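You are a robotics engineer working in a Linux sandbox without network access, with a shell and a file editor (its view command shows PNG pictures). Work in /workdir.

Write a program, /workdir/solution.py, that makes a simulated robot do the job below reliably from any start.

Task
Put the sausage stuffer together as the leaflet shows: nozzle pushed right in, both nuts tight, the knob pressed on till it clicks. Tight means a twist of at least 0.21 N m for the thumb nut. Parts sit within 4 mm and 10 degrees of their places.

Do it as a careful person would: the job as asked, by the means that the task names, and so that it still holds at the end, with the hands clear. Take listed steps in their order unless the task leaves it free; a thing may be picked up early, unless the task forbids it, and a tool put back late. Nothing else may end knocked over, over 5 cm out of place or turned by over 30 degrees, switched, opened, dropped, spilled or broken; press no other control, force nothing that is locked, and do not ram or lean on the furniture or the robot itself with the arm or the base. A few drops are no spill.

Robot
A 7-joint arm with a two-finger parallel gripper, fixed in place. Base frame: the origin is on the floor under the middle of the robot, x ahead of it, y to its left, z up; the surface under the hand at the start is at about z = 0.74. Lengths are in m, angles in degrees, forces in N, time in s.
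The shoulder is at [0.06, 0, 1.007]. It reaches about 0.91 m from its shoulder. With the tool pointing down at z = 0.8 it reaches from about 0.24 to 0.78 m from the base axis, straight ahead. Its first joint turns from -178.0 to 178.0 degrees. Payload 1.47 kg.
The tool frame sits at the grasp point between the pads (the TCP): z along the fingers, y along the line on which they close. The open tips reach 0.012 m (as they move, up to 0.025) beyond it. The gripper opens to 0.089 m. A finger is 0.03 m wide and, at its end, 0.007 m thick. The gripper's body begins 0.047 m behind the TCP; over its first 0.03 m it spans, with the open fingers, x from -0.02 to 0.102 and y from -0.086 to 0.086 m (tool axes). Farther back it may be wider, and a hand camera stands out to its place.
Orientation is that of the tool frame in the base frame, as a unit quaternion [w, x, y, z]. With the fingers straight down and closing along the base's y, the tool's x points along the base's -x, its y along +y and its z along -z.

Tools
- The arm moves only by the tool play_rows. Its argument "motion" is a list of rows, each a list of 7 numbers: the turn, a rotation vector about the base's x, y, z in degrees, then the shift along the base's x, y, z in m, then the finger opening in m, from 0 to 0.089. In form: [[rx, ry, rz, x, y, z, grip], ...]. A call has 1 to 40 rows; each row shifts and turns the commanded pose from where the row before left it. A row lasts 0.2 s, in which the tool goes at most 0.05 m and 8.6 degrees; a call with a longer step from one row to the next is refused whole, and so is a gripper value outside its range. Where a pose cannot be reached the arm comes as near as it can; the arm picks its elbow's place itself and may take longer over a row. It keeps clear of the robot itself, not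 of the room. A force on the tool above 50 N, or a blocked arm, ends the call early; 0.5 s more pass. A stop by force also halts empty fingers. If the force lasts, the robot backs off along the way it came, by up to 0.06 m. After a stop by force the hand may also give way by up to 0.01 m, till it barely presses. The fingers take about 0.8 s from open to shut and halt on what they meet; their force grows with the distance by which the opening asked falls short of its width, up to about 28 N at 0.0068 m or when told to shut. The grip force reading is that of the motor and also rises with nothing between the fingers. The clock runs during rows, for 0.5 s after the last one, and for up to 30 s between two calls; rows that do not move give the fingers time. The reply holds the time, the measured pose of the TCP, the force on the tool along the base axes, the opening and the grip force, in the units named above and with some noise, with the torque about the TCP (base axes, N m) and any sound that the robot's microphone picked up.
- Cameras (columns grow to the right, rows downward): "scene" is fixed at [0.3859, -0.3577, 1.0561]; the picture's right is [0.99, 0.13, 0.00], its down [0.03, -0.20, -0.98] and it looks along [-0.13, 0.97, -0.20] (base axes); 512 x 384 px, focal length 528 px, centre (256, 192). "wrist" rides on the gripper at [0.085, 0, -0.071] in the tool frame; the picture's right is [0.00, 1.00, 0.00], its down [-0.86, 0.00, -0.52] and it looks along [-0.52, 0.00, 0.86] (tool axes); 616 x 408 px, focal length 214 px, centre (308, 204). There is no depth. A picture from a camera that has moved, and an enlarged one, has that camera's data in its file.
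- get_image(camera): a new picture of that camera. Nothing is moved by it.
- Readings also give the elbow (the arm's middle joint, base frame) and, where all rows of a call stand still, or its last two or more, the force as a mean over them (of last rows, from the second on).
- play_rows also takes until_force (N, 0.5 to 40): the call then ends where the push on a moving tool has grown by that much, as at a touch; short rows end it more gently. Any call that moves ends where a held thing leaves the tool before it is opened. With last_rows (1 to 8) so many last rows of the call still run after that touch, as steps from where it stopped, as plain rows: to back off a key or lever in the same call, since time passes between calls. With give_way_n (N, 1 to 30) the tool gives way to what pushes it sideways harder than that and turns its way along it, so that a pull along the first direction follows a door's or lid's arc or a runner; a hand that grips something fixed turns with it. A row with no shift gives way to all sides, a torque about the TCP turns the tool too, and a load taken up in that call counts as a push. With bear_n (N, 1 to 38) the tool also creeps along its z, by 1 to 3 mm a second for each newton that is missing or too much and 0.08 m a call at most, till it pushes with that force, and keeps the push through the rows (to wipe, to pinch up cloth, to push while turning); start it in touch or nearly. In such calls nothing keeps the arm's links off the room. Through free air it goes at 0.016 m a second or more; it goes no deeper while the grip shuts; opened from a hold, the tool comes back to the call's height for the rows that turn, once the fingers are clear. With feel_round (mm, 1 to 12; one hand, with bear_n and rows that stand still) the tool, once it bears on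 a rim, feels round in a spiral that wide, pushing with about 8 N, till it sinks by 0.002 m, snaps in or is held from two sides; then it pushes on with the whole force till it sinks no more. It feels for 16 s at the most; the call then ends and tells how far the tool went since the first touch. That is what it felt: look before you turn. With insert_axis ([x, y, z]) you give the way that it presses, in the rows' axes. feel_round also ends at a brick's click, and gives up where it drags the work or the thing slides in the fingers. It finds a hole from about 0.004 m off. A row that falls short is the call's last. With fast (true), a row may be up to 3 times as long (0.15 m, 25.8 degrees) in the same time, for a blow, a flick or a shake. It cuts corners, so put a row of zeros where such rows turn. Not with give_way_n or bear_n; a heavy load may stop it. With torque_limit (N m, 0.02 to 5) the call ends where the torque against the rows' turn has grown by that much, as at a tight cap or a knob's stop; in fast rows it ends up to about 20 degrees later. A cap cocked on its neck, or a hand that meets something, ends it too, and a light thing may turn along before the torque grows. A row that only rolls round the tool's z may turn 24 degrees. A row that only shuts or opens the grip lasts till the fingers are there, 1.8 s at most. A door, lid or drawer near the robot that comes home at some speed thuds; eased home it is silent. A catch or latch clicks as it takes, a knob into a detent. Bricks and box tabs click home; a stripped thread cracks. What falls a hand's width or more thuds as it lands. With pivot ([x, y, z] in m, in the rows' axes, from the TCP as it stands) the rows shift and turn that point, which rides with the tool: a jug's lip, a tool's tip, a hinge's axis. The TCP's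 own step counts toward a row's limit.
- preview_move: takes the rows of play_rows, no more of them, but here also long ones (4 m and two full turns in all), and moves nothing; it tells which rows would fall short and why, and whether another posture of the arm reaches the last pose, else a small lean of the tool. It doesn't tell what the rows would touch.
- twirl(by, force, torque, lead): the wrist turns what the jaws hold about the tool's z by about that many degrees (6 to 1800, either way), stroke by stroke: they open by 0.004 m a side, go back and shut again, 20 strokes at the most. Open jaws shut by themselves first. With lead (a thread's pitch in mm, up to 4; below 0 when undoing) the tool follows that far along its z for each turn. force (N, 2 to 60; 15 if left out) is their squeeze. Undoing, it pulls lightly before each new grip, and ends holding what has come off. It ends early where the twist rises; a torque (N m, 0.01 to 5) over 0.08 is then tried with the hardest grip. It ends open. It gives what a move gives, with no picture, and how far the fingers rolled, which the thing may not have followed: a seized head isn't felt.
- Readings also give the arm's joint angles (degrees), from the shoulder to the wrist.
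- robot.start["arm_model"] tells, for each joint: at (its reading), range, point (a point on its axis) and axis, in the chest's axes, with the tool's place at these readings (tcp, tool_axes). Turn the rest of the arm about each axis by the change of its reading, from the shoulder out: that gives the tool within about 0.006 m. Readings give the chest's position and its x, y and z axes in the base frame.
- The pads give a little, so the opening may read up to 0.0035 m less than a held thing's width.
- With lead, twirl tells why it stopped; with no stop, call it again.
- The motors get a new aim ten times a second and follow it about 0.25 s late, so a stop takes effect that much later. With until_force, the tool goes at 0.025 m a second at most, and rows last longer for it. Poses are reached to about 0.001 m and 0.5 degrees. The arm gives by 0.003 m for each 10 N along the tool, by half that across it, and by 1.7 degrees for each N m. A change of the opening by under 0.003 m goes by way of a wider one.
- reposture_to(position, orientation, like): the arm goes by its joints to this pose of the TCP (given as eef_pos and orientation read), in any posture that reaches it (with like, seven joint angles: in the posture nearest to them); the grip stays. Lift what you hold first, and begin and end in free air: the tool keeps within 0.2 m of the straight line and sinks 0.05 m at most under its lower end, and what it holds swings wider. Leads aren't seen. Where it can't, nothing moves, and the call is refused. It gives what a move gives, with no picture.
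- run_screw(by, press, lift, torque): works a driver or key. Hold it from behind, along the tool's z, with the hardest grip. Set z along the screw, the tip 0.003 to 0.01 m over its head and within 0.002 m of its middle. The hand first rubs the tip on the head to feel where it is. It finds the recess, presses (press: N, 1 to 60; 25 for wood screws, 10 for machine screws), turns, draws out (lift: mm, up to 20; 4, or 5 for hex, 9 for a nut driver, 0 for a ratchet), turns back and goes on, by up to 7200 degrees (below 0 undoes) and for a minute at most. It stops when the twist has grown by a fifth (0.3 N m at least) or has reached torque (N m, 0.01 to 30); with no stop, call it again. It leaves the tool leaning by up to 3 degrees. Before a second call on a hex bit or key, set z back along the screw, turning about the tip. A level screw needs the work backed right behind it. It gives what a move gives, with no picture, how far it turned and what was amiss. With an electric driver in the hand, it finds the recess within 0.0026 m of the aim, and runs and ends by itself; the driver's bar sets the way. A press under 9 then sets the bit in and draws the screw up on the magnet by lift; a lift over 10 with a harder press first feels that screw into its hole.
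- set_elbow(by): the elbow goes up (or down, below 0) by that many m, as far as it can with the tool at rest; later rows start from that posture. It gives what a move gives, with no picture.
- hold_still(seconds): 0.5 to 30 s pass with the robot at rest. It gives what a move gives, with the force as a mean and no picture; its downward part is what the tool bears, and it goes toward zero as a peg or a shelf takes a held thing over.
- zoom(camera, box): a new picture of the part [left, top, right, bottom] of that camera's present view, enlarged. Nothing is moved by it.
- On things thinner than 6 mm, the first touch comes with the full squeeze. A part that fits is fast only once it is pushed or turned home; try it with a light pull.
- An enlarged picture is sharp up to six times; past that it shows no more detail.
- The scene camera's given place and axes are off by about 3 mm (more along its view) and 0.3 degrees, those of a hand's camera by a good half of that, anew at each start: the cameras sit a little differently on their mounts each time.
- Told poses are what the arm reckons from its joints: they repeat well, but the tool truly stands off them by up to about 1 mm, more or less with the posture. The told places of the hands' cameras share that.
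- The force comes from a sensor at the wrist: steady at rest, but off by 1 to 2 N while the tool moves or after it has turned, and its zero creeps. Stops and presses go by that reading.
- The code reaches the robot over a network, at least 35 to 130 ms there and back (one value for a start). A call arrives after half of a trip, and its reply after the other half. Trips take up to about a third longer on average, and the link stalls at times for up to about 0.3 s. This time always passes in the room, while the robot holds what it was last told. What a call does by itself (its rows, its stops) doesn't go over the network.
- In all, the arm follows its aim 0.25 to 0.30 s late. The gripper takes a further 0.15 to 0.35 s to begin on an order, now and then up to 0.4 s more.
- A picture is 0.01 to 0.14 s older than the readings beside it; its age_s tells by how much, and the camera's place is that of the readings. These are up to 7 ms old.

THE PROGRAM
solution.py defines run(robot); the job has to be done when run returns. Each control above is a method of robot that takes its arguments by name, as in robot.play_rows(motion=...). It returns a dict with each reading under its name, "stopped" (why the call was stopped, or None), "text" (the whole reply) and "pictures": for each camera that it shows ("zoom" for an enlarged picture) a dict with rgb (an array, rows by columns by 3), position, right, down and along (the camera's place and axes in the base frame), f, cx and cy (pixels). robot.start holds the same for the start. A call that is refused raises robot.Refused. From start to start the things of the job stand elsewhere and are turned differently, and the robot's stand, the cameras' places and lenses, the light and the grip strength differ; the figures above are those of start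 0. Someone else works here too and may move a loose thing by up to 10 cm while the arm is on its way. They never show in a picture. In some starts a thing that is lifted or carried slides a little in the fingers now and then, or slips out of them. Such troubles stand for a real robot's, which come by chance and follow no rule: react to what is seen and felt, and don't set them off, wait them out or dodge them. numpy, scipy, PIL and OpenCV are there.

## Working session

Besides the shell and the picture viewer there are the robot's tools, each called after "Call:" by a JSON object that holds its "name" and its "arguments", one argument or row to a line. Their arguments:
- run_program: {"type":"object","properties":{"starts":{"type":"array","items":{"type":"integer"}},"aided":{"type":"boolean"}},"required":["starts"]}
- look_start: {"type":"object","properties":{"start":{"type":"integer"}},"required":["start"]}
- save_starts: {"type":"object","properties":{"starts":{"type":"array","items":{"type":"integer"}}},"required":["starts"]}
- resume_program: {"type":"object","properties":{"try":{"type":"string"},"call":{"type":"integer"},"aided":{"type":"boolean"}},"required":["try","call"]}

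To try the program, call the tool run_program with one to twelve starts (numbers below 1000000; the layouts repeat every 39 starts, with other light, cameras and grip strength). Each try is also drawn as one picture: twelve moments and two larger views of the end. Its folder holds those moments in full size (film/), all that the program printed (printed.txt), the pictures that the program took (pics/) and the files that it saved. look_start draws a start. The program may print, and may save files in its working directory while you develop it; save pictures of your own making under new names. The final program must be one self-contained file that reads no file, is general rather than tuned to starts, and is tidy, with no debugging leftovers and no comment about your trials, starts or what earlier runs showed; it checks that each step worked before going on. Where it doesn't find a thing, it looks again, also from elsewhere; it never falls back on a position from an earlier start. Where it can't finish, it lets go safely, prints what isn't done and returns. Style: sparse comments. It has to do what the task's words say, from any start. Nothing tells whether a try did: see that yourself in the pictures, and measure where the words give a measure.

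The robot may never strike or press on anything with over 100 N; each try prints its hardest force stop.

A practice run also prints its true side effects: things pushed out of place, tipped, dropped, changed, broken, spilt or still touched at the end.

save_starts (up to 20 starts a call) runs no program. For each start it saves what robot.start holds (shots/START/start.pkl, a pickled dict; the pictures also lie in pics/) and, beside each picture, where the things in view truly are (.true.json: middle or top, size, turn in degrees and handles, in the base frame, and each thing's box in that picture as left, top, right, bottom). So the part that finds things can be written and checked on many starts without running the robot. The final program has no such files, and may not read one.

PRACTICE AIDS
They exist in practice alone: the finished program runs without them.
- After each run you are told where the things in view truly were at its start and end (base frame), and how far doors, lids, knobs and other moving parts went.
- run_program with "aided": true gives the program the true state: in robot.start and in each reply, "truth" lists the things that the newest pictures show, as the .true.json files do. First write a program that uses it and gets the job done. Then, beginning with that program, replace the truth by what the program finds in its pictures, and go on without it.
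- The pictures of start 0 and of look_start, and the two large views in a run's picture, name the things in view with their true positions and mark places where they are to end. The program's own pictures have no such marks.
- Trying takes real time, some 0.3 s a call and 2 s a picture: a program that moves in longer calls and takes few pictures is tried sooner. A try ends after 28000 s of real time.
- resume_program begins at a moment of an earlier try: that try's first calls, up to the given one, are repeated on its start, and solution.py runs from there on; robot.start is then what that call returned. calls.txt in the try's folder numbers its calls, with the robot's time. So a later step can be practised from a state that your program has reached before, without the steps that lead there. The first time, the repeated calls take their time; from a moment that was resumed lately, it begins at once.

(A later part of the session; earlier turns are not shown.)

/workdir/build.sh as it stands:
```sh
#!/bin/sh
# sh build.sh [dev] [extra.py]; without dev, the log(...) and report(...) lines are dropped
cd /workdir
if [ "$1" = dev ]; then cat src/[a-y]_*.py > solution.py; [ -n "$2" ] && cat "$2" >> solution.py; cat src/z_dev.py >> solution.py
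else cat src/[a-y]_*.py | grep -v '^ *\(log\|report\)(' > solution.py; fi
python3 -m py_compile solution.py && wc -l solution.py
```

Call:
{"name": "run_program", "arguments": {
  "starts": [29,143,144,145,146,147,148,149,150,151,152,153],
  "aided": true
}}

```text
start 29: the program ran to its end; ended at 819 s after 237 calls; force stops 0; side effects: none; picture: runs/035_start29/film.png
truly, at the start (base frame, m): stuffer barrel middle [0.173, 0.582, 0.809], turned -151.0 degrees; stuffer nozzle middle [0.089, 0.669, 0.771], turned -45.0 degrees; stuffer piston middle [0.351, 0.338, 0.837], turned -66.0 degrees; stuffer crossbar middle [0.382, 0.204, 0.76], turned -36.0 degrees; stop ring middle [0.11, 0.461, 0.763], turned -111.0 degrees; thumb nut middle [0.252, 0.373, 0.763], turned 143.0 degrees; thumb nut middle [0.403, 0.29, 0.763], turned -45.0 degrees; palm knob middle [0.46, 0.233, 0.771], turned -45.0 degrees; stuffer frame middle [0.311, 0.509, 0.83], turned -45.0 degrees; long blue board middle [0.29, 0.488, 0.756], turned -45.0 degrees
truly, at the end (base frame, m): stuffer barrel middle [0.303, 0.501, 0.823], turned -45.0 degrees; stuffer nozzle middle [0.257, 0.454, 0.784], turned -44.0 degrees; stuffer piston middle [0.312, 0.508, 0.856], turned -48.0 degrees; stuffer crossbar middle [0.311, 0.509, 0.885], turned -45.0 degrees; stop ring middle [0.312, 0.508, 0.901], turned -124.0 degrees; thumb nut middle [0.356, 0.463, 0.901], turned 158.0 degrees; thumb nut middle [0.266, 0.554, 0.901], turned -38.0 degrees; palm knob middle [0.312, 0.508, 0.943], turned -15.0 degrees; stuffer frame middle [0.311, 0.509, 0.83], turned -45.0 degrees; long blue board middle [0.29, 0.488, 0.756], turned -45.0 degrees; sausage stuffer leaflet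 middle [0.487, 0.682, 0.873], turned -46.0 degrees
The stuffer is put together.

start 143: the program ran to its end; ended at 837 s after 258 calls; force stops 0; side effects: none; picture: runs/035_start143/film.png
truly, at the start (base frame, m): stuffer barrel middle [0.226, 0.414, 0.809], turned 45.0 degrees; stuffer nozzle middle [0.124, 0.704, 0.771], turned -45.0 degrees; stuffer piston middle [0.571, 0.419, 0.837], turned 27.0 degrees; stuffer crossbar middle [0.555, 0.292, 0.76], turned 141.0 degrees; stop ring middle [0.48, 0.534, 0.763], turned -69.0 degrees; thumb nut middle [0.331, 0.308, 0.763], turned -71.0 degrees; thumb nut middle [0.383, 0.266, 0.763], turned 165.0 degrees; palm knob middle [0.53, 0.201, 0.771], turned 66.0 degrees
truly, at the end (base frame, m): stuffer barrel middle [0.339, 0.536, 0.823], turned -45.0 degrees; stuffer nozzle middle [0.292, 0.49, 0.784], turned -44.0 degrees; stuffer piston middle [0.347, 0.545, 0.856], turned 49.0 degrees; stuffer crossbar middle [0.346, 0.545, 0.885], turned 135.0 degrees; stop ring middle [0.347, 0.545, 0.901], turned -3.0 degrees; thumb nut middle [0.301, 0.59, 0.901], turned -81.0 degrees; thumb nut middle [0.392, 0.499, 0.901], turned 158.0 degrees; palm knob middle [0.347, 0.545, 0.943], turned 103.0 degrees; stuffer frame middle [0.346, 0.544, 0.83], turned -45.0 degrees; long blue board middle [0.325, 0.523, 0.756], turned -45.0 degrees; sausage stuffer leaflet middle [0.544, 0.697, 0.873], turned -47.0 degrees
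trying again: the barrel does not sit right
The stuffer is put together.

start 144: the program ran to its end; ended at 855 s after 256 calls; force stops 0; side effects: none; picture: runs/035_start144/film.png
truly, at the start (base frame, m): stuffer barrel middle [0.474, 0.235, 0.809], turned -65.0 degrees; stuffer nozzle middle [0.386, 0.36, 0.771], turned -90.0 degrees; stuffer piston middle [0.322, 0.179, 0.837], turned 104.0 degrees; stuffer crossbar middle [0.428, -0.221, 0.76], turned -59.0 degrees; stop ring middle [0.269, -0.002, 0.763], turned -102.0 degrees; thumb nut middle [0.27, -0.051, 0.763], turned 45.0 degrees; thumb nut middle [0.315, -0.128, 0.763], turned -55.0 degrees; palm knob middle [0.326, -0.26, 0.771], turned 25.0 degrees; stuffer frame middle [0.43, 0.09, 0.83], turned -90.0 degrees; long blue board middle [0.4, 0.09, 0.756], turned -90.0 degrees
truly, at the end (base frame, m): stuffer barrel middle [0.418, 0.09, 0.823], turned -88.0 degrees; stuffer nozzle middle [0.352, 0.088, 0.784], turned -87.0 degrees; stuffer piston middle [0.43, 0.09, 0.856], turned 90.0 degrees; stuffer crossbar middle [0.43, 0.09, 0.885], turned -90.0 degrees; stop ring middle [0.431, 0.09, 0.901], turned -106.0 degrees; thumb nut middle [0.43, 0.026, 0.901], turned 52.0 degrees; thumb nut middle [0.43, 0.154, 0.901], turned -34.0 degrees; palm knob middle [0.43, 0.09, 0.943], turned 87.0 degrees; stuffer frame middle [0.43, 0.09, 0.83], turned -90.0 degrees; long blue board middle [0.4, 0.09, 0.756], turned -90.0 degrees; sausage stuffer leaflet middle [0.681, 0.08, 0.873], turned -89.0 degrees
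trying again: the barrel does not sit right
The stuffer is put together.

start 145: the program ran to its end; ended at 1005 s after 322 calls; force stops 0; side effects: none; picture: runs/035_start145/film.png
truly, at the start (base frame, m): stuffer barrel middle [0.425, 0.294, 0.809], turned -155.0 degrees; stuffer nozzle middle [0.386, 0.41, 0.771], turned -90.0 degrees; stuffer piston middle [0.323, 0.075, 0.837], turned -83.0 degrees; stuffer crossbar middle [0.446, -0.077, 0.76], turned -77.0 degrees; stop ring middle [0.261, 0.092, 0.763], turned -29.0 degrees; thumb nut middle [0.229, -0.016, 0.754], turned 68.0 degrees; thumb nut middle [0.305, -0.089, 0.763], turned -149.0 degrees; palm knob middle [0.292, -0.158, 0.771], turned -164.0 degrees; stuffer frame middle [0.43, 0.14, 0.83], turned -90.0 degrees; long blue board middle [0.4, 0.14, 0.756], turned -90.0 degrees
truly, at the end (base frame, m): stuffer barrel middle [0.418, 0.14, 0.823], turned -90.0 degrees; stuffer nozzle middle [0.352, 0.14, 0.784], turned -89.0 degrees; stuffer piston middle [0.43, 0.14, 0.856], turned -84.0 degrees; stuffer crossbar middle [0.43, 0.14, 0.885], turned -90.0 degrees; stop ring middle [0.43, 0.14, 0.901], turned -30.0 degrees; thumb nut middle [0.43, 0.204, 0.901], turned 173.0 degrees; thumb nut middle [0.43, 0.076, 0.901], turned -142.0 degrees; palm knob middle [0.43, 0.14, 0.943], turned -105.0 degrees; stuffer frame middle [0.43, 0.14, 0.83], turned -90.0 degrees; long blue board middle [0.4, 0.14, 0.756], turned -90.0 degrees; sausage stuffer leaflet middle [0.679, 0.131, 0.873], turned -91.0 degrees
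trying again: the second nut is not where it was
The stuffer is put together.

start 146: the program ran to its end; ended at 822 s after 238 calls; force stops 0; side effects: none; picture: runs/035_start146/film.png
truly, at the start (base frame, m): stuffer barrel middle [0.173, 0.582, 0.809], turned -151.0 degrees; stuffer nozzle middle [0.089, 0.669, 0.771], turned -45.0 degrees; stuffer piston middle [0.351, 0.338, 0.837], turned -66.0 degrees; stuffer crossbar middle [0.382, 0.204, 0.76], turned -36.0 degrees; stop ring middle [0.11, 0.461, 0.763], turned -111.0 degrees; thumb nut middle [0.252, 0.373, 0.763], turned 143.0 degrees; thumb nut middle [0.403, 0.29, 0.763], turned -45.0 degrees; palm knob middle [0.46, 0.233, 0.771], turned -45.0 degrees
truly, at the end (base frame, m): stuffer barrel middle [0.303, 0.501, 0.823], turned -45.0 degrees; stuffer nozzle middle [0.257, 0.455, 0.784], turned -44.0 degrees; stuffer piston middle [0.312, 0.51, 0.856], turned -51.0 degrees; stuffer crossbar middle [0.312, 0.51, 0.885], turned -45.0 degrees; stop ring middle [0.312, 0.51, 0.901], turned -126.0 degrees; thumb nut middle [0.356, 0.464, 0.901], turned 153.0 degrees; thumb nut middle [0.266, 0.554, 0.901], turned -42.0 degrees; palm knob middle [0.312, 0.51, 0.943], turned -16.0 degrees; stuffer frame middle [0.311, 0.509, 0.83], turned -45.0 degrees; long blue board middle [0.29, 0.488, 0.756], turned -45.0 degrees; sausage stuffer leaflet middle [0.487, 0.682, 0.873], turned -46.0 degrees
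The stuffer is put together.

start 147: the program ran to its end; ended at 829 s after 239 calls; force stops 0; side effects: none; picture: runs/035_start147/film.png
truly, at the start (base frame, m): stuffer barrel middle [0.305, 0.197, 0.809], turned -110.0 degrees; stuffer nozzle middle [0.386, 0.41, 0.771], turned -90.0 degrees; stuffer piston middle [0.511, -0.12, 0.837], turned 139.0 degrees; stuffer crossbar middle [0.436, -0.115, 0.76], turned 85.0 degrees; stop ring middle [0.349, 0.029, 0.763], turned -158.0 degrees; thumb nut middle [0.287, -0.01, 0.763], turned 135.0 degrees; thumb nut middle [0.267, -0.147, 0.763], turned -180.0 degrees; palm knob middle [0.323, -0.213, 0.771], turned -25.0 degrees; sausage stuffer leaflet middle [0.67, 0.14, 0.873], turned -90.0 degrees; stuffer frame middle [0.43, 0.14, 0.83], turned -90.0 degrees; long blue board middle [0.4, 0.14, 0.756], turned -90.0 degrees
truly, at the end (base frame, m): stuffer barrel middle [0.418, 0.14, 0.823], turned -90.0 degrees; stuffer nozzle middle [0.352, 0.14, 0.784], turned -89.0 degrees; stuffer piston middle [0.43, 0.14, 0.856], turned 169.0 degrees; stuffer crossbar middle [0.43, 0.141, 0.885], turned 90.0 degrees; stop ring middle [0.43, 0.14, 0.901], turned -144.0 degrees; thumb nut middle [0.43, 0.204, 0.901], turned 146.0 degrees; thumb nut middle [0.43, 0.076, 0.901], turned -160.0 degrees; palm knob middle [0.43, 0.14, 0.943], turned 35.0 degrees; stuffer frame middle [0.43, 0.14, 0.83], turned -90.0 degrees; long blue board middle [0.4, 0.14, 0.756], turned -90.0 degrees; sausage stuffer leaflet middle [0.67, 0.14, 0.873], turned -90.0 degrees
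The stuffer is put together.

start 148: the program ran to its end; ended at 990 s after 326 calls; force stops 0; side effects: none; picture: runs/035_start148/film.png
truly, at the start (base frame, m): stuffer barrel middle [0.474, 0.235, 0.809], turned -65.0 degrees; stuffer nozzle middle [0.386, 0.36, 0.771], turned -90.0 degrees; stuffer piston middle [0.405, -0.249, 0.837], turned 102.0 degrees; stuffer crossbar middle [0.3, 0.041, 0.76], turned 135.0 degrees; stop ring middle [0.321, 0.234, 0.763], turned -2.0 degrees; thumb nut middle [0.288, -0.11, 0.763], turned 167.0 degrees; thumb nut middle [0.34, -0.13, 0.763], turned -90.0 degrees; palm knob middle [0.31, -0.19, 0.771], turned 35.0 degrees; stuffer frame middle [0.43, 0.09, 0.83], turned -90.0 degrees; long blue board middle [0.4, 0.09, 0.756], turned -90.0 degrees; sausage stuffer leaflet middle [0.67, 0.09, 0.873], turned -90.0 degrees
truly, at the end (base frame, m): stuffer barrel middle [0.419, 0.09, 0.823], turned -90.0 degrees; stuffer nozzle middle [0.353, 0.091, 0.784], turned -89.0 degrees; stuffer piston middle [0.43, 0.09, 0.856], turned 147.0 degrees; stuffer crossbar middle [0.431, 0.09, 0.885], turned 90.0 degrees; stop ring middle [0.43, 0.09, 0.901], turned -32.0 degrees; thumb nut middle [0.43, 0.154, 0.901], turned -174.0 degrees; thumb nut middle [0.43, 0.026, 0.901], turned -105.0 degrees; palm knob middle [0.43, 0.09, 0.943], turned 80.0 degrees; stuffer frame middle [0.43, 0.09, 0.83], turned -90.0 degrees; long blue board middle [0.4, 0.09, 0.756], turned -90.0 degrees; sausage stuffer leaflet middle [0.67, 0.09, 0.873], turned -90.0 degrees
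trying again: the part slipped out of the fingers
trying again: the barrel does not sit right
trying again: the part slipped out of the fingers
The stuffer is put together.

start 149: the program ran to its end; ended at 824 s after 233 calls; force stops 0; side effects: none; picture: runs/035_start149/film.png
truly, at the start (base frame, m): stuffer barrel middle [0.243, 0.438, 0.809], turned -131.0 degrees; stuffer nozzle middle [0.124, 0.634, 0.771], turned -45.0 degrees; stuffer piston middle [0.296, 0.318, 0.837], turned -170.0 degrees; stuffer crossbar middle [0.465, 0.371, 0.76], turned -112.0 degrees; stop ring middle [0.192, 0.488, 0.763], turned -78.0 degrees; thumb nut middle [0.366, 0.238, 0.763], turned 147.0 degrees; thumb nut middle [0.446, 0.234, 0.763], turned 3.0 degrees; palm knob middle [0.559, 0.176, 0.771], turned 96.0 degrees
truly, at the end (base frame, m): stuffer barrel middle [0.339, 0.465, 0.823], turned -45.0 degrees; stuffer nozzle middle [0.292, 0.419, 0.784], turned -44.0 degrees; stuffer piston middle [0.347, 0.474, 0.856], turned -156.0 degrees; stuffer crossbar middle [0.347, 0.474, 0.885], turned -45.0 degrees; stop ring middle [0.347, 0.474, 0.901], turned -93.0 degrees; thumb nut middle [0.392, 0.428, 0.901], turned 141.0 degrees; thumb nut middle [0.301, 0.519, 0.901], turned 9.0 degrees; palm knob middle [0.347, 0.474, 0.943], turned 140.0 degrees; stuffer frame middle [0.346, 0.474, 0.83], turned -45.0 degrees; long blue board middle [0.325, 0.453, 0.756], turned -45.0 degrees; sausage stuffer leaflet middle [0.531, 0.64, 0.873], turned -44.0 degrees
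The stuffer is put together.

start 150: the program ran to its end; ended at 796 s after 233 calls; force stops 0; side effects: none; picture: runs/035_start150/film.png
truly, at the start (base frame, m): stuffer barrel middle [0.275, 0.608, 0.809], turned -20.0 degrees; stuffer nozzle middle [0.124, 0.634, 0.771], turned -45.0 degrees; stuffer piston middle [0.518, 0.4, 0.837], turned -90.0 degrees; stuffer crossbar middle [0.593, 0.218, 0.76], turned 150.0 degrees; stop ring middle [0.214, 0.414, 0.763], turned -153.0 degrees; thumb nut middle [0.298, 0.325, 0.763], turned -134.0 degrees; thumb nut middle [0.427, 0.197, 0.763], turned 59.0 degrees; palm knob middle [0.479, 0.139, 0.771], turned -144.0 degrees; long blue board middle [0.325, 0.453, 0.756], turned -45.0 degrees; stuffer frame middle [0.346, 0.474, 0.83], turned -45.0 degrees
truly, at the end (base frame, m): stuffer barrel middle [0.338, 0.466, 0.823], turned -45.0 degrees; stuffer nozzle middle [0.292, 0.419, 0.784], turned -44.0 degrees; stuffer piston middle [0.346, 0.474, 0.856], turned -76.0 degrees; stuffer crossbar middle [0.346, 0.474, 0.885], turned 135.0 degrees; stop ring middle [0.346, 0.474, 0.901], turned -168.0 degrees; thumb nut middle [0.392, 0.428, 0.901], turned -158.0 degrees; thumb nut middle [0.301, 0.519, 0.901], turned 67.0 degrees; palm knob middle [0.346, 0.474, 0.943], turned -101.0 degrees; stuffer frame middle [0.346, 0.474, 0.83], turned -45.0 degrees; long blue board middle [0.325, 0.453, 0.756], turned -45.0 degrees; sausage stuffer leaflet middle [0.519, 0.645, 0.873], turned -44.0 degrees
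The stuffer is put together.

start 151: the program ran to its end; ended at 1503 s after 465 calls; force stops 0; side effects: stuffer knob on the floor; picture: runs/035_start151/film.png
truly, at the start (base frame, m): stuffer barrel middle [0.24, 0.572, 0.809], turned -20.0 degrees; stuffer nozzle middle [0.089, 0.598, 0.771], turned -45.0 degrees; stuffer piston middle [0.386, 0.115, 0.837], turned 145.0 degrees; stuffer crossbar middle [0.532, 0.205, 0.76], turned -34.0 degrees; stop ring middle [0.282, 0.269, 0.763], turned 49.0 degrees; thumb nut middle [0.383, 0.281, 0.763], turned -132.0 degrees; thumb nut middle [0.291, 0.183, 0.754], turned 119.0 degrees; palm knob middle [0.494, 0.092, 0.771], turned 174.0 degrees; stuffer frame middle [0.311, 0.438, 0.83], turned -45.0 degrees; long blue board middle [0.29, 0.417, 0.756], turned -45.0 degrees; sausage stuffer leaflet middle [0.481, 0.608, 0.873], turned -45.0 degrees
truly, at the end (base frame, m): stuffer barrel middle [0.303, 0.429, 0.823], turned -45.0 degrees; stuffer nozzle middle [0.256, 0.383, 0.784], turned -44.0 degrees; stuffer piston middle [0.312, 0.438, 0.856], turned -172.0 degrees; stuffer crossbar middle [0.311, 0.438, 0.885], turned -45.0 degrees; stop ring middle [0.311, 0.438, 0.901], turned 79.0 degrees; thumb nut middle [0.356, 0.393, 0.901], turned -80.0 degrees; thumb nut middle [0.266, 0.484, 0.901], turned 174.0 degrees; sausage stuffer leaflet middle [0.481, 0.608, 0.873], turned -45.0 degrees; stuffer frame middle [0.311, 0.438, 0.83], turned -45.0 degrees; long blue board middle [0.29, 0.417, 0.756], turned -45.0 degrees
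trying again: the part slipped out of the fingers
trying again: the knob is not to be seen in its place
Stopped: not to be seen: knob. Not done: knob clicked on, last check of the nozzle

start 152: the program ran to its end; ended at 800 s after 236 calls; force stops 0; side effects: none; picture: runs/035_start152/film.png
truly, at the start (base frame, m): stuffer barrel middle [0.19, 0.539, 0.809], turned -39.0 degrees; stuffer nozzle middle [0.124, 0.634, 0.771], turned -45.0 degrees; stuffer piston middle [0.334, 0.347, 0.837], turned 98.0 degrees; stuffer crossbar middle [0.418, 0.545, 0.76], turned -43.0 degrees; stop ring middle [0.24, 0.472, 0.763], turned 41.0 degrees; thumb nut middle [0.395, 0.285, 0.763], turned 143.0 degrees; thumb nut middle [0.382, 0.218, 0.763], turned -115.0 degrees; palm knob middle [0.525, 0.157, 0.771], turned 158.0 degrees; long blue board middle [0.325, 0.453, 0.756], turned -45.0 degrees; stuffer frame middle [0.346, 0.474, 0.83], turned -45.0 degrees
truly, at the end (base frame, m): stuffer barrel middle [0.338, 0.466, 0.823], turned -47.0 degrees; stuffer nozzle middle [0.291, 0.42, 0.784], turned -45.0 degrees; stuffer piston middle [0.347, 0.473, 0.856], turned 112.0 degrees; stuffer crossbar middle [0.346, 0.474, 0.885], turned -45.0 degrees; stop ring middle [0.347, 0.474, 0.901], turned -49.0 degrees; thumb nut middle [0.301, 0.519, 0.901], turned 148.0 degrees; thumb nut middle [0.392, 0.428, 0.901], turned -123.0 degrees; palm knob middle [0.347, 0.473, 0.943], turned -165.0 degrees; stuffer frame middle [0.347, 0.474, 0.83], turned -45.0 degrees; long blue board middle [0.325, 0.453, 0.756], turned -45.0 degrees; sausage stuffer leaflet middle [0.545, 0.636, 0.873], turned -45.0 degrees
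The stuffer is put together.

start 153: the program ran to its end; ended at 915 s after 255 calls; force stops 0; side effects: none; picture: runs/035_start153/film.png
truly, at the start (base frame, m): stuffer barrel middle [0.24, 0.643, 0.809], turned -20.0 degrees; stuffer nozzle middle [0.089, 0.669, 0.771], turned -45.0 degrees; stuffer piston middle [0.546, 0.414, 0.837], turned -136.0 degrees; stuffer crossbar middle [0.53, 0.175, 0.76], turned -22.0 degrees; stop ring middle [0.172, 0.411, 0.763], turned 102.0 degrees; thumb nut middle [0.278, 0.334, 0.763], turned -131.0 degrees; thumb nut middle [0.361, 0.274, 0.763], turned 160.0 degrees; palm knob middle [0.391, 0.193, 0.771], turned 57.0 degrees; stuffer frame middle [0.311, 0.509, 0.83], turned -45.0 degrees; long blue board middle [0.29, 0.488, 0.756], turned -45.0 degrees
truly, at the end (base frame, m): stuffer barrel middle [0.303, 0.5, 0.823], turned -45.0 degrees; stuffer nozzle middle [0.257, 0.454, 0.784], turned -44.0 degrees; stuffer piston middle [0.311, 0.509, 0.856], turned -106.0 degrees; stuffer crossbar middle [0.312, 0.509, 0.885], turned -45.0 degrees; stop ring middle [0.312, 0.509, 0.901], turned 88.0 degrees; thumb nut middle [0.356, 0.464, 0.901], turned -153.0 degrees; thumb nut middle [0.266, 0.554, 0.901], turned 166.0 degrees; palm knob middle [0.311, 0.509, 0.943], turned 87.0 degrees; stuffer frame middle [0.311, 0.509, 0.83], turned -45.0 degrees; long blue board middle [0.29, 0.488, 0.756], turned -45.0 degrees; sausage stuffer leaflet middle [0.481, 0.679, 0.873], turned -45.0 degrees
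The stuffer is put together.
```

```bash
cd /workdir; sh build.sh; cp solution.py tmp/final_035.py; awk '/STEP knob/,0' runs/035_start151/log.txt | cut -c1-200 | head -90
```

```text
1893 solution.py
STEP knob clicked on
  #359 go<travel<take t=1118/1826 p=[0.4925, 0.091, 0.8283] F=[0.1, 0.5, -0.2] g=0.0624 q=[51, 9, -39, 133, 9, 40, -10] 
  #360 pic wrist f=1044 look<refit<take
   @ knob refit 0.92 moved 0.2 c=[493.7  91.8 771. ] tilt=0.0 yaw=0.0 ERR=[-0.3 -0.2  0. ] true tilt=0 yaw=174.0
  #361 pic wrist f=214 look<check_surroundings<take
  #362 take<carry<bring t=1119/1829 p=[0.4925, 0.0912, 0.8285] F=[0.1, 0.5, 0.1] g=0.0624 q=[51, 9, -39, 133, 9, 40, -10] 
  #363 feel<take<carry t=1122/1831 p=[0.4928, 0.0907, 0.7811] F=[-0.2, -0.3, 0.0] g=0.0624 q=[50, 18, -37, 134, 20, 33, -18] 
  #364 grip<take<carry t=1124/1835 p=[0.4925, 0.0905, 0.781] F=[0.0, -0.6, 0.8] g=0.0413 q=[50, 18, -37, 134, 20, 33, -18] 
  #365 pic wrist f=631 look<look_at_load<take
   @ knob gripped, 64 edges c=[493.9  90.9 771. ] tilt=0.0 yaw=0.0 ERR=[-0.1 -0.1  0. ] true tilt=0 yaw=174.0
  #366 nudge<lift<carry t=1126/1838 p=[0.4927, 0.0913, 0.8106] F=[0.0, -0.6, -0.4] g=0.0413 q=[52, 13, -40, 134, 14, 37, -13] 
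  #367 pic wrist f=631 look<look_at_load<check_hold
   hold knob 0.91 [ 0. -0. -0.] [0. 0. 0.]
   @ knob held c=[494.1  91.8 800.6] tilt=0.2 yaw=0.1 ERR=[ 0.1 -0.2 -0.4] true tilt=0 yaw=174.0
  #368 raise_elbow<travel<insert t=1127/1840 p=[0.4925, 0.0911, 0.8104] F=[0.0, -0.8, -0.5] g=0.0413 q=[52, 13, -40, 134, 14, 37, -13]  out of reach, approached as far as the arm can: row 1
  #369 go<travel<insert t=1138/1855 p=[0.3128, 0.4352, 0.9936] F=[3.0, -4.3, 3.6] g=0.0185 q=[76, 6, -16, 106, 1, 68, -1] 
  #370 grip<withdraw<carry t=1140/1859 p=[0.3125, 0.4352, 0.9938] F=[0.2, -0.9, 0.3] g=0.0304 q=[76, 6, -16, 106, 1, 68, -1]  heard: thud
  #371 nudge<withdraw<carry t=1141/1861 p=[0.3113, 0.4362, 1.0556] F=[0.2, -0.6, 0.2] g=0.03 q=[75, 5, -15, 97, 1, 79, -1]  heard: thud, thud
  #372 go<travel<views_round t=1146/1864 p=[0.3124, 0.438, 1.0078] F=[0.2, -0.8, -0.3] g=0.03 q=[75, 6, -15, 103, 2, 71, 109] 
  #373 grip<views_round<verify t=1147/1865 p=[0.3124, 0.4381, 1.0079] F=[-0.1, -0.8, -0.2] g=0.0874 q=[75, 6, -15, 103, 2, 71, 109] 
  #374 pic wrist f=767 look<views_round<verify
  #375 go<travel<views_round t=1154/1872 p=[0.3124, 0.4377, 1.0079] F=[0.4, -1.1, 0.7] g=0.0874 q=[68, 5, -9, 104, 1, 71, -111] 
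  #376 pic wrist f=722 look<views_round<verify
   @ frame assembly 0.70 0.10 c=[311.  438.5 830.5] tilt=0.0 yaw=-45.1 ERR=[-0.   0.5  0.5] true tilt=0 yaw=-45.0
   verify knob [-2.7 14.8  0.3] [-7.8 -0.4  8.3] 0.03
   @ knob verified c=[308.  438.5 953.7] tilt=15.0 yaw=46.1 ERR=[ 125.  -248.5  936.7] true tilt=180 yaw=75.0
  #377 nudge<withdraw<attempt t=1156/1875 p=[0.3126, 0.438, 1.0584] F=[0.0, -1.3, 0.4] g=0.0874 q=[68, 5, -8, 96, 1, 79, -111] 
  #378 go<travel<overlook t=1160/1879 p=[0.4404, 0.21, 1.0497] F=[0.6, -0.6, 0.2] g=0.0874 q=[48, -21, -18, 128, -3, 58, -14] 
  #379 pic wrist f=324 look<locate<attempt
  #380 go<travel<overlook t=1164/1882 p=[0.2634, 0.3874, 1.0499] F=[0.3, -0.9, 0.2] g=0.0874 q=[58, -19, 6, 127, -4, 58, 20] 
  #381 pic wrist f=323 look<locate<attempt
  #382 go<travel<overlook t=1168/1887 p=[0.086, 0.5637, 1.0504] F=[0.5, -1.0, -0.3] g=0.0874 q=[69, 9, 24, 96, -16, 66, 53] 
  #383 pic wrist f=323 look<locate<attempt
   @ knob candidate 0.48 c=[381.2 558.2 766.4] tilt=69.0 yaw=135.8 ERR=[ 198.2 -128.8  749.4] true tilt=180 yaw=75.0
  #384 go<travel<views_round t=1203/1975 p=[0.382, 0.5578, 0.9843] F=[0.2, -0.4, 0.0] g=0.0874 q=[55, 37, 9, 63, -5, 81, 82] 
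  #385 pic wrist f=1144 look<views_round<study
  #386 go<travel<views_round t=1208/1981 p=[0.3821, 0.5581, 0.9842] F=[0.2, -1.2, 0.4] g=0.0874 q=[40, 40, 34, 62, -22, 83, -70] 
  #387 pic wrist f=1287 look<views_round<study
   @ knob studied 0.34 c=[387.1 557.  758.7] tilt=91.4 yaw=134.8 ERR=[ 204.1 -130.   741.7] true tilt=180 yaw=75.0
   @ knob candidate 0.45 c=[393.7 547.5 763.3] tilt=69.0 yaw=135.8 ERR=[ 210.7 -139.5  746.3] true tilt=180 yaw=75.0
  #388 raise_elbow<travel<views_round t=1212/1986 p=[0.382, 0.5583, 0.9843] F=[0.2, -1.4, 0.2] g=0.0874 q=[47, 38, 22, 63, -14, 81, -74]  out of reach, approached as far as the arm can: row 1
  #389 go<travel<views_round t=1213/1987 p=[0.3939, 0.5472, 0.9839] F=[0.5, -1.2, 0.2] g=0.0874 q=[46, 38, 21, 64, -13, 81, -74] 
  #390 pic wrist f=1286 look<views_round<study
  #391 go<travel<views_round t=1219/1995 p=[0.3943, 0.5473, 0.9836] F=[0.3, -1.2, 0.2] g=0.0874 q=[61, 36, -4, 64, 2, 80, 79] 
  #392 pic wrist f=1161 look<views_round<study
   @ knob studied 0.28 c=[393.8 551.  758.6] tilt=90.0 yaw=138.5 ERR=[ 210.8 -136.   741.6] true tilt=180 yaw=75.0
   @ knob candidate 0.44 c=[-185.4  644.4  757. ] tilt=0.0 yaw=-0.0 ERR=[-368.4  -42.6  740. ] true tilt=180 yaw=75.0
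  #393 go<travel<views_round t=1228/2006 p=[-0.1708, 0.6071, 0.9839] F=[0.3, -0.7, -0.3] g=0.0874 q=[102, 39, 15, 60, -10, 82, 85] 
  #394 pic wrist f=1226 look<views_round<study
  #395 go<travel<views_round t=1234/2012 p=[-0.1709, 0.6069, 0.9837] F=[0.3, -1.3, 0.7] g=0.0874 q=[89, 44, 41, 59, -27, 85, -68] 
  #396 pic wrist f=1101 look<views_round<study
   @ knob studied 0.15 c=[-173.5  639.8  753. ] tilt=26.2 yaw=81.1 ERR=[-356.5  -47.2  736. ] true tilt=180 yaw=75.0
   @ knob candidate 0.42 c=[476.1 461.8 767.6] tilt=104.4 yaw=-41.8 ERR=[ 293.1 -225.2  750.6] true tilt=180 yaw=75.0
  #397 raise_elbow<travel<views_round t=1236/2016 p=[-0.171, 0.6069, 0.9837] F=[0.2, -1.5, 0.8] g=0.0874 q=[89, 44, 40, 59, -26, 85, -68]  out of reach, approached as far as the arm can: row 1
  #398 go<travel<views_round t=1244/2024 p=[0.4759, 0.4617, 0.9841] F=[0.2, -0.8, 0.3] g=0.0874 q=[32, 32, 23, 72, -12, 78, -74] 
  #399 pic wrist f=1287 look<views_round<study
  #400 go<travel<views_round t=1250/2030 p=[0.4757, 0.4615, 0.9841] F=[0.0, -0.7, 0.1] g=0.0874 q=[49, 30, -2, 73, 1, 76, 79] 
  #401 pic wrist f=1231 look<views_round<study
   @ knob studied 0.32 c=[492.3 459.3 757. ] tilt=0.0 yaw=0.0 ERR=[ 309.3 -227.7  740. ] true tilt=180 yaw=75.0
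   @ knob candidate 0.42 c=[ 71.1 885.5 758. ] tilt=58.2 yaw=-136.5 ERR=[-111.9  198.5  741. ] true tilt=180 yaw=75.0
  #402 go<travel<views_round t=1258/2039 p=[0.0681, 0.6448, 0.9841] F=[0.1, -0.5, -0.1] g=0.0874 q=[81, 37, 13, 62, -8, 81, 84] 
  #403 pic wrist f=984 look<views_round<study
  #404 go<travel<views_round t=1263/2046 p=[0.0685, 0.645, 0.9839] F=[0.2, -1.6, 0.4] g=0.0874 q=[68, 42, 39, 61, -25, 84, -68] 
  #405 pic wrist f=986 look<views_round<study
   @ knob studied 0.25 c=[ 71.  895.7 752.5] tilt=70.7 yaw=-135.7 ERR=[-112.   208.7  735.5] true tilt=180 yaw=75.0
  #406 raise_elbow<travel<overlook t=1265/2050 p=[0.0685, 0.6452, 0.9837] F=[0.1, -1.6, 0.3] g=0.0874 q=[74, 40, 27, 61, -17, 83, -72]  out of reach, approached as far as the arm can: row 1
  #407 go<travel<overlook t=1268/2053 p=[0.0485, 0.5989, 1.0003] F=[0.5, -0.9, 0.1] g=0.0874 q=[67, 15, 25, 98, 0, 54, -25] 
  #408 pic wrist f=238 look<locate<attempt
  #409 go<travel<overlook t=1272/2057 p=[0.1898, 0.4578, 1.0001] F=[0.3, -0.8, 0.2] g=0.0874 q=[52, -8, 17, 123, 16, 55, -54] 
  #410 pic wrist f=238 look<locate<attempt
  #411 go<travel<overlook t=1275/2061 p=[0.3312, 0.3167, 1.0] F=[0.5, -1.0, 0.1] g=0.0874 q=[41, -15, 1, 129, 16, 63, -80] 
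  #412 pic wrist f=238 look<locate<attempt
  #413 go<travel<overlook t=1279/2065 p=[0.473, 0.1753, 1.0006] F=[0.2, -0.8, 0.3] g=0.0874 q=[30, -4, -13, 116, 15, 71, -104] 
  #414 pic wrist f=238 look<locate<attempt
   @ knob candidate 0.57 c=[392.8 548.6 757. ] tilt=60.9 yaw=136.2 ERR=[ 209.8 -138.4  740. ] true tilt=180 yaw=75.0
  #415 go<travel<views_round t=1314/2121 p=[0.3916, 0.5487, 0.9843] F=[0.0, -0.8, 0.3] g=0.0874 q=[58, 36, 1, 64, 0, 80, -80] 
  #416 pic wrist f=1286 look<views_round<study
  #417 go<travel<views_round t=1320/2127 p=[0.392, 0.5488, 0.9845] F=[0.4, -0.7, 0.1] g=0.0874 q=[73, 38, -24, 63, 15, 82, 72] 
  #418 pic wrist f=1165 look<views_round<study
   @ knob studied 0.32 c=[397.4 547.8 763.6] tilt=89.0 yaw=137.6 ERR=[ 214.4 -139.2  746.6] true tilt=180 yaw=75.0
   @ knob candidate 0.56 c=[379.6 560.5 758.5] tilt=61.0 yaw=136.2 ERR=[ 196.6 -126.5  741.5] true tilt=180 yaw=75.0
  #419 go<travel<views_round t=1323/2132 p=[0.379, 0.5608, 0.9846] F=[-0.2, -0.7, 0.0] g=0.0874 q=[74, 39, -24, 62, 15, 82, 73] 
  #420 pic wrist f=1154 look<views_round<study
  #421 go<travel<views_round t=1329/2137 p=[0.3791, 0.5607, 0.9841] F=[0.0, -0.8, 0.2] g=0.0874 q=[60, 37, 0, 62, 0, 81, -80] 
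  #422 pic wrist f=1286 look<views_round<study
   @ knob studied 0.33 c=[385.  558.8 763. ] tilt=91.7 yaw=135.1 ERR=[ 202.  -128.2  746. ] true tilt=180 yaw=75.0
   @ knob candidate 0.53 c=[385.8 559.  753. ] tilt=60.2 yaw=136.4 ERR=[ 202.8 -128.   736. ] true tilt=180 yaw=75.0
   @ knob candidate 0.51 c=[493.8 446.7 758.3] tilt=60.9 yaw=136.0 ERR=[ 310.8 -240.3  741.3] true tilt=180 yaw=75.0
  #423 go<travel<views_round t=1354/2176 p=[0.4932, 0.4463, 0.9841] F=[0.1, -0.8, 0.1] g=0.0874 q=[48, 31, -3, 72, 2, 77, -81] 
  #424 pic wrist f=1287 look<views_round<study
```

```bash
cd /workdir; for r in runs/033_* runs/035_*; do grep -A1 "verify barrel" $r/log.txt | grep -v "^--" | tr '\n' ' ' | sed -e 's/   */ /g' -e 's/@ barrel verified c=[^]]*] //g' -e 's/ERR=[^]]*] //g' | cut -c1-330 | sed "s|^|${r#runs/} |"; echo; done | grep -v '^$'
```

```text
033_start129  verify barrel [ 0.3 -0.3 1.7] [-0.1 0.3 -0.4] 0.65 tilt=0.4 yaw=-88.5 true tilt=0 yaw=-88.0 
033_start133  verify barrel [-0.1 -0.1 -1.8] [ 0.2 -1.1 -1.2] 0.67 tilt=0.1 yaw=-91.9 true tilt=0 yaw=-92.0 
033_start135  verify barrel [0.2 0.1 0.3] [-0.1 -0.3 -0.7] 0.64 tilt=0.2 yaw=-89.5 true tilt=0 yaw=-90.0 
033_start136  verify barrel [ 0. -0. -0.3] [ 0.4 0.7 -0.4] 0.6 tilt=0.1 yaw=-90.3 true tilt=0 yaw=-90.0 
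033_start138  verify barrel [0. 0.1 0.7] [-0.6 0.5 -1. ] 0.62 tilt=0.1 yaw=-89.5 true tilt=0 yaw=-89.0 
033_start139  verify barrel [ 0.1 0.1 -0.1] [-0.2 0.7 -1. ] 0.67 tilt=0.2 yaw=-45.0 true tilt=0 yaw=-45.0 
033_start140  verify barrel [ 0.2 -0. 0.3] [-0.4 0.3 -0.4] 0.66 tilt=0.2 yaw=-44.6 true tilt=0 yaw=-45.0 
033_start141  verify barrel [ 0.1 0.2 -0.2] [-0.1 0.3 -0.5] 0.64 tilt=0.2 yaw=-45.4 true tilt=0 yaw=-45.0 
033_start142  verify barrel [-0.1 -0.1 -1.1] [ 0.8 -0.1 -1.4] 0.66 tilt=0.2 yaw=-46.0 true tilt=0 yaw=-46.0 
033_start156  verify barrel [ 0.1 0. -0. ] [-0. 0.7 -0.4] 0.7 tilt=0.1 yaw=-45.0 true tilt=0 yaw=-45.0 
033_start157  verify barrel [ 0. 0. -0.3] [-0.3 -0.1 -0.7] 0.73 tilt=0.0 yaw=-90.5 true tilt=0 yaw=-90.0 
033_start158  verify barrel [0.1 0.1 0.4] [ 0.1 -0.4 -0.8] 0.69 tilt=0.1 yaw=-89.6 true tilt=0 yaw=-90.0 
035_start143  verify barrel [ 0. -0. 6.4] [-0.9 0.2 -0.7] 0.66 tilt=0.0 yaw=-38.4 true tilt=0 yaw=-38.0 verify barrel [ 0.1 -0. -0.1] [ 0.6 0.2 -0.1] 0.66 tilt=0.2 yaw=-45.0 true tilt=0 yaw=-45.0 
035_start144  verify barrel [0.1 0. 4. ] [ 0.2 0.6 -0.4] 0.61 tilt=0.1 yaw=-85.9 true tilt=0 yaw=-86.0 verify barrel [-0. 0. 0.8] [ 0.5 0.2 -0.3] 0.64 tilt=0.1 yaw=-89.0 true tilt=0 yaw=-89.0 
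035_start145  verify barrel [ 0.1 -0. -0.4] [-0.7 0. -0.4] 0.65 tilt=0.1 yaw=-90.4 true tilt=0 yaw=-90.0 
035_start146  verify barrel [ 0.1 0. -0.2] [ 0.1 0.3 -1. ] 0.67 tilt=0.1 yaw=-45.2 true tilt=0 yaw=-45.0 
035_start147  verify barrel [ 0. 0.1 -0.5] [ 0.1 -0.6 -0.6] 0.65 tilt=0.1 yaw=-90.5 true tilt=0 yaw=-90.0 
035_start148  verify barrel [-2.2 -3.4 -5.1] [-0.9 -0.3 -0.3] 0.62 tilt=0.1 yaw=-95.2 true tilt=0 yaw=-95.0 verify barrel [ 0.1 -0. -0.4] [ 0.4 0.3 -0.6] 0.64 tilt=0.1 yaw=-90.5 true tilt=0 yaw=-90.0 
035_start149  verify barrel [ 0. 0. -0.1] [ 0.5 0.4 -0.7] 0.74 tilt=0.0 yaw=-44.8 true tilt=0 yaw=-45.0 
035_start150  verify barrel [-0.2 -0.1 -0.5] [ 0.5 -0. -1.5] 0.67 tilt=0.2 yaw=-45.7 true tilt=0 yaw=-45.0 
035_start151  verify barrel [-0. -0.1 -0.2] [ 0.6 -0.6 -0.4] 0.68 tilt=0.1 yaw=-45.3 true tilt=0 yaw=-45.0 
035_start152  verify barrel [-0.1 -0.1 -1.2] [ 0.6 -0.8 -1.5] 0.67 tilt=0.2 yaw=-46.2 true tilt=0 yaw=-45.0 
035_start153  verify barrel [ 0.1 -0.1 -0.1] [ 0.8 -0.8 -1.6] 0.65 tilt=0.1 yaw=-44.9 true tilt=0 yaw=-45.0 
035_start29  verify barrel [ 0.1 -0.1 -0.3] [-0.5 -0.5 -0.8] 0.63 tilt=0.1 yaw=-45.2 true tilt=0 yaw=-45.0 
```

```bash
cd /workdir; for s in 143 144 148; do echo == $s; grep -v "^  #" runs/035_start$s/log.txt | awk '/STEP barrel/,/STEP nozzle/' | grep "barrel\|frame" | cut -c1-160; done
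```

```text
== 143
STEP barrel in the frame
   @ frame found 0.73 mount [ 85.3   0.  -69.9] c=[346.1 544.4 830.5] tilt=0.0 yaw=-44.8 ERR=[0.1 0.4 0.5] true tilt=0 yaw=-45.0
   @ barrel candidate 0.48 c=[226.6 414.  809. ] tilt=0.0 yaw=44.8 ERR=[ 0.6  0.  -0. ] true tilt=0 yaw=45.0
   @ barrel studied 0.53 c=[225.8 414.7 809. ] tilt=0.0 yaw=45.2 ERR=[-0.2  0.7 -0. ] true tilt=0 yaw=45.0
   @ barrel refit 0.58 moved 0.5 c=[225.5 414.4 809. ] tilt=0.0 yaw=38.6 ERR=[-0.5  0.4  0. ] true tilt=0 yaw=45.0
   @ barrel gripped, 115 edges c=[225.3 414.6 808.9] tilt=0.3 yaw=38.6 ERR=[-0.7  0.6 -0.1] true tilt=0 yaw=45.0
   hold barrel 0.8 [ 0. -0. -0.] [ 0. -0. -0.]
   @ barrel held c=[225.1 414.9 839. ] tilt=0.3 yaw=38.6 ERR=[-0.9 -0.1  0. ] true tilt=0 yaw=45.0
   hold barrel 0.72 [-0. -0.  0.] [-0. -0.  0.]
   @ barrel held c=[337.8 537.  861.5] tilt=0.4 yaw=-44.5 ERR=[-0.2  1.  -0.5] true tilt=0 yaw=-38.0
   @ frame assembly 0.78 0.37 c=[346.3 544.5 830.5] tilt=0.0 yaw=-44.9 ERR=[0.3 0.5 0.5] true tilt=0 yaw=-45.0
   @ frame as base c=[346.3 544.5 830.5] tilt=0.0 yaw=-44.9 ERR=[0.3 0.5 0.5] true tilt=0 yaw=-45.0
   short barrel 0.0
   @ frame assembly 0.75 0.72 c=[346.  544.6 830.5] tilt=0.0 yaw=-44.8 ERR=[0.  0.6 0.5] true tilt=0 yaw=-45.0
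   verify barrel [ 0.  -0.   6.4] [-0.9  0.2 -0.7] 0.66
   @ barrel verified c=[338.1 535.9 822.3] tilt=0.0 yaw=-38.4 ERR=[ 0.1  0.9 -0.7] true tilt=0 yaw=-38.0
   @ barrel refit 0.59 moved 0.1 c=[338.1 535.8 822.3] tilt=0.0 yaw=-37.9 ERR=[ 0.1  0.8 -0.7] true tilt=0 yaw=-38.0
   @ barrel gripped, 104 edges c=[338.1 535.7 822.4] tilt=0.4 yaw=-37.9 ERR=[ 0.1  0.7 -0.6] true tilt=0 yaw=-38.0
   hold barrel 0.93 [-0. -0.  0.] [0. 0. 0.]
   @ barrel held c=[337.7 536.  852.4] tilt=0.4 yaw=-37.9 ERR=[-0.3  0.  -0.6] true tilt=0 yaw=-38.0
   hold barrel 0.95 [ 0. -0.  0.] [-0.  0.  0.]
   @ barrel held c=[338.3 536.7 861.9] tilt=0.4 yaw=-44.6 ERR=[ 0.3  0.7 -0.1] true tilt=0 yaw=-45.0
   @ frame assembly 0.65 0.38 c=[346.2 544.6 830.5] tilt=0.0 yaw=-44.7 ERR=[0.2 0.6 0.5] true tilt=0 yaw=-45.0
   @ frame as base c=[346.2 544.6 830.5] tilt=0.0 yaw=-44.7 ERR=[0.2 0.6 0.5] true tilt=0 yaw=-45.0
   short barrel -0.7
   @ frame assembly 0.75 0.71 c=[346.1 544.6 830.5] tilt=0.0 yaw=-44.8 ERR=[0.1 0.6 0.5] true tilt=0 yaw=-45.0
   verify barrel [ 0.1 -0.  -0.1] [ 0.6  0.2 -0.1] 0.66
   @ barrel verified c=[338.6 536.6 822.9] tilt=0.2 yaw=-45.0 ERR=[-0.4  0.6 -0.1] true tilt=0 yaw=-45.0
   @ barrel seated c=[338.5 536.6 823. ] tilt=0.0 yaw=-45.1 ERR=[-0.5  0.6 -0. ] true tilt=0 yaw=-45.0
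== 144
STEP barrel in the frame
   @ frame found 0.73 mount [ 83.8   0.2 -67.9] c=[429.6  90.2 830.5] tilt=0.0 yaw=-90.0 ERR=[-0.4  0.2  0.5] true tilt=0 yaw=-90.0
   @ barrel candidate 0.65 c=[473.9 235.4 809. ] tilt=0.0 yaw=-65.2 ERR=[-0.1  0.4 -0. ] true tilt=0 yaw=-65.0
   @ barrel studied 0.65 c=[474.4 235.1 809. ] tilt=0.0 yaw=-65.2 ERR=[ 0.4  0.1 -0. ] true tilt=0 yaw=-65.0
   @ barrel refit 0.44 moved 0.4 c=[474.  235.1 809. ] tilt=0.0 yaw=-64.8 ERR=[ 0.   0.1 -0. ] true tilt=0 yaw=-65.0
   @ barrel gripped, 124 edges c=[474.2 235.2 809. ] tilt=0.1 yaw=-64.8 ERR=[0.2 0.2 0. ] true tilt=0 yaw=-65.0
   hold barrel 0.95 [-0. -0. -0.] [-0.  0. -0.]
   @ barrel held c=[474.5 235.5 839.7] tilt=0.1 yaw=-64.8 ERR=[0.5 0.5 0.7] true tilt=0 yaw=-65.0
   hold barrel 0.95 [ 0. -0. -0.] [-0.  0. -0.]
   @ barrel held c=[418.   90.5 862.4] tilt=0.7 yaw=-90.1 ERR=[-0.   0.5  0.4] true tilt=1 yaw=-90.0
   @ frame assembly 0.80 0.49 c=[429.3  90.1 830.5] tilt=0.0 yaw=-90.2 ERR=[-0.7  0.1  0.5] true tilt=0 yaw=-90.0
   @ frame as base c=[429.3  90.1 830.5] tilt=0.0 yaw=-90.2 ERR=[-0.7  0.1  0.5] true tilt=0 yaw=-90.0
   short barrel 11.0
   short barrel 0.8
   hold barrel 0.98 [-0.  -0.  -3.6] [-0.2  0.1  0.6]
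   @ barrel held c=[418.6  89.8 823.2] tilt=0.4 yaw=-86.5 ERR=[ 0.6 -0.2  0.2] true tilt=0 yaw=-86.0
   @ frame assembly 0.74 0.66 c=[429.7  90.1 830.5] tilt=0.0 yaw=-89.9 ERR=[-0.3  0.1  0.5] true tilt=0 yaw=-90.0
   verify barrel [0.1 0.  4. ] [ 0.2  0.6 -0.4] 0.61
   @ barrel verified c=[418.6  89.9 822.6] tilt=0.1 yaw=-85.9 ERR=[-0.4 -0.1 -0.4] true tilt=0 yaw=-86.0
   @ barrel refit 0.71 moved 0.2 c=[418.7  89.7 822.6] tilt=0.1 yaw=-86.6 ERR=[-0.3 -0.3 -0.4] true tilt=0 yaw=-86.0
   @ barrel gripped, 105 edges c=[418.7  89.7 822.6] tilt=0.1 yaw=-86.6 ERR=[-0.3 -0.3 -0.4] true tilt=0 yaw=-86.0
   hold barrel 0.96 [0. 0. 0.] [0. 0. 0.]
   @ barrel held c=[418.7  89.6 852.4] tilt=0.1 yaw=-86.6 ERR=[ 0.7 -0.4 -0.6] true tilt=0 yaw=-86.0
   hold barrel 0.93 [ 0. -0. -0.] [ 0. -0.  0.]
   @ barrel held c=[418.5  90.4 862.7] tilt=0.0 yaw=-89.8 ERR=[ 0.5 -0.6 -0.3] true tilt=0 yaw=-89.0
   @ frame assembly 0.79 0.50 c=[429.6  89.8 830.5] tilt=0.0 yaw=-89.8 ERR=[-0.4 -0.2  0.5] true tilt=0 yaw=-90.0
   @ frame as base c=[429.6  89.8 830.5] tilt=0.0 yaw=-89.8 ERR=[-0.4 -0.2  0.5] true tilt=0 yaw=-90.0
   short barrel -0.4
   @ frame assembly 0.79 0.67 c=[429.5  90.  830.5] tilt=0.0 yaw=-89.9 ERR=[-0.5  0.   0.5] true tilt=0 yaw=-90.0
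   verify barrel [-0.   0.   0.8] [ 0.5  0.2 -0.3] 0.64
   @ barrel verified c=[418.7  90.1 822.7] tilt=0.1 yaw=-89.0 ERR=[-0.3  0.1 -0.3] true tilt=0 yaw=-89.0
   @ barrel seated c=[418.6  90.1 823. ] tilt=0.0 yaw=-89.1 ERR=[-0.4  0.1  0. ] true tilt=0 yaw=-89.0
== 148
STEP barrel in the frame
   @ frame found 0.74 mount [ 84.   -0.5 -70.2] c=[429.9  90.3 830.5] tilt=0.0 yaw=-90.1 ERR=[-0.1  0.3  0.5] true tilt=0 yaw=-90.0
   @ barrel candidate 0.62 c=[474.5 235.3 809. ] tilt=0.0 yaw=-65.2 ERR=[ 0.5  0.3 -0. ] true tilt=0 yaw=-65.0
   @ barrel studied 0.66 c=[474.5 235.6 809. ] tilt=0.0 yaw=-65.1 ERR=[0.5 0.6 0. ] true tilt=0 yaw=-65.0
   @ barrel refit 0.77 moved 0.4 c=[474.8 235.3 809. ] tilt=0.0 yaw=-65.3 ERR=[ 0.8  0.3 -0. ] true tilt=0 yaw=-65.0
   @ barrel gripped, 125 edges c=[475.1 235.4 809. ] tilt=0.2 yaw=-65.3 ERR=[0.1 0.4 0. ] true tilt=0 yaw=-65.0
   hold barrel 0.92 [-0.  0. -0.] [ 0. -0.  0.]
   @ barrel held c=[475.5 234.6 839.7] tilt=0.2 yaw=-65.3 ERR=[ 0.5  0.6 -0.3] true tilt=0 yaw=-65.0
   @ barrel candidate 0.49 c=[519.4 147.5 810.7] tilt=5.1 yaw=-106.4 ERR=[ 0.4 -0.5 -1.3] true tilt=5 yaw=-106.0
   @ barrel studied 0.57 c=[520.4 149.  811.2] tilt=5.1 yaw=-112.8 ERR=[ 1.4  1.  -0.8] true tilt=5 yaw=-106.0
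   @ barrel refit 0.53 moved 1.2 c=[519.7 148.1 811.2] tilt=5.4 yaw=-106.0 ERR=[ 0.7  0.1 -0.8] true tilt=5 yaw=-106.0
   @ barrel gripped, 92 edges c=[520.7 146.9 810.5] tilt=3.7 yaw=-105.9 ERR=[ 0.7 -0.1 -2.5] true tilt=7 yaw=-110.0
   hold barrel 0.82 [ 0. -0. -0.] [-0.  0.  0.]
   @ barrel held c=[520.8 146.  839.7] tilt=3.8 yaw=-105.8 ERR=[ 0.8  0.  -2.3] true tilt=6 yaw=-109.0
   hold barrel 0.85 [-0. -0.  0.] [0. 0. 0.]
   @ barrel held c=[423.8  87.7 863.1] tilt=4.0 yaw=-90.1 ERR=[ 0.8  0.7 -1.9] true tilt=5 yaw=-94.0
   @ frame assembly 0.80 0.48 c=[430.   90.3 830.5] tilt=0.0 yaw=-89.9 ERR=[0.  0.3 0.5] true tilt=0 yaw=-90.0
   @ frame as base c=[430.   90.3 830.5] tilt=0.0 yaw=-89.9 ERR=[0.  0.3 0.5] true tilt=0 yaw=-90.0
   short barrel 11.6
   short barrel -0.6
   hold barrel 0.73 [-0.1  0.8  0.7] [ 0.9  0.1 -1. ]
   @ barrel held c=[421.   90.2 823.8] tilt=2.7 yaw=-91.6 ERR=[ 1.  -0.8 -1.2] true tilt=3 yaw=-95.0
   @ frame assembly 0.75 0.70 c=[430.   90.2 830.5] tilt=0.0 yaw=-90.2 ERR=[-0.   0.2  0.5] true tilt=0 yaw=-90.0
   verify barrel [-2.2 -3.4 -5.1] [-0.9 -0.3 -0.3] 0.62
   @ barrel verified c=[417.7  91.  822.7] tilt=0.1 yaw=-95.2 ERR=[ 0.7  0.  -0.3] true tilt=0 yaw=-95.0
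   @ barrel refit 0.60 moved 0.2 c=[417.6  91.2 822.7] tilt=0.1 yaw=-94.4 ERR=[ 0.6  0.2 -0.3] true tilt=0 yaw=-95.0
   @ barrel gripped, 106 edges c=[417.9  91.2 822.7] tilt=0.1 yaw=-94.4 ERR=[ 0.9  0.2 -0.3] true tilt=0 yaw=-95.0
   hold barrel 0.96 [ 0. -0. -0.] [ 0.  0. -0.]
   @ barrel held c=[418.1  91.3 852.6] tilt=0.1 yaw=-94.5 ERR=[ 0.1  0.3 -0.4] true tilt=0 yaw=-95.0
   hold barrel 0.99 [-0. -0.  0.] [-0.  0.  0.]
   @ barrel held c=[419.1  90.3 862.9] tilt=0.2 yaw=-90.1 ERR=[ 0.1  0.3 -0.1] true tilt=0 yaw=-90.0
   @ frame assembly 0.78 0.50 c=[429.8  90.3 830.5] tilt=0.0 yaw=-90.1 ERR=[-0.2  0.3  0.5] true tilt=0 yaw=-90.0
   @ frame as base c=[429.8  90.3 830.5] tilt=0.0 yaw=-90.1 ERR=[-0.2  0.3  0.5] true tilt=0 yaw=-90.0
   short barrel -0.1
   @ frame assembly 0.79 0.67 c=[430.1  90.3 830.5] tilt=0.0 yaw=-90.1 ERR=[0.1 0.3 0.5] true tilt=0 yaw=-90.0
   verify barrel [ 0.1 -0.  -0.4] [ 0.4  0.3 -0.6] 0.64
   @ barrel verified c=[419.1  90.7 822.4] tilt=0.1 yaw=-90.5 ERR=[ 0.1  0.7 -0.6] true tilt=0 yaw=-90.0
   @ barrel seated c=[419.1  90.6 823. ] tilt=0.0 yaw=-90.6 ERR=[ 0.1  0.6 -0. ] true tilt=0 yaw=-90.0
```

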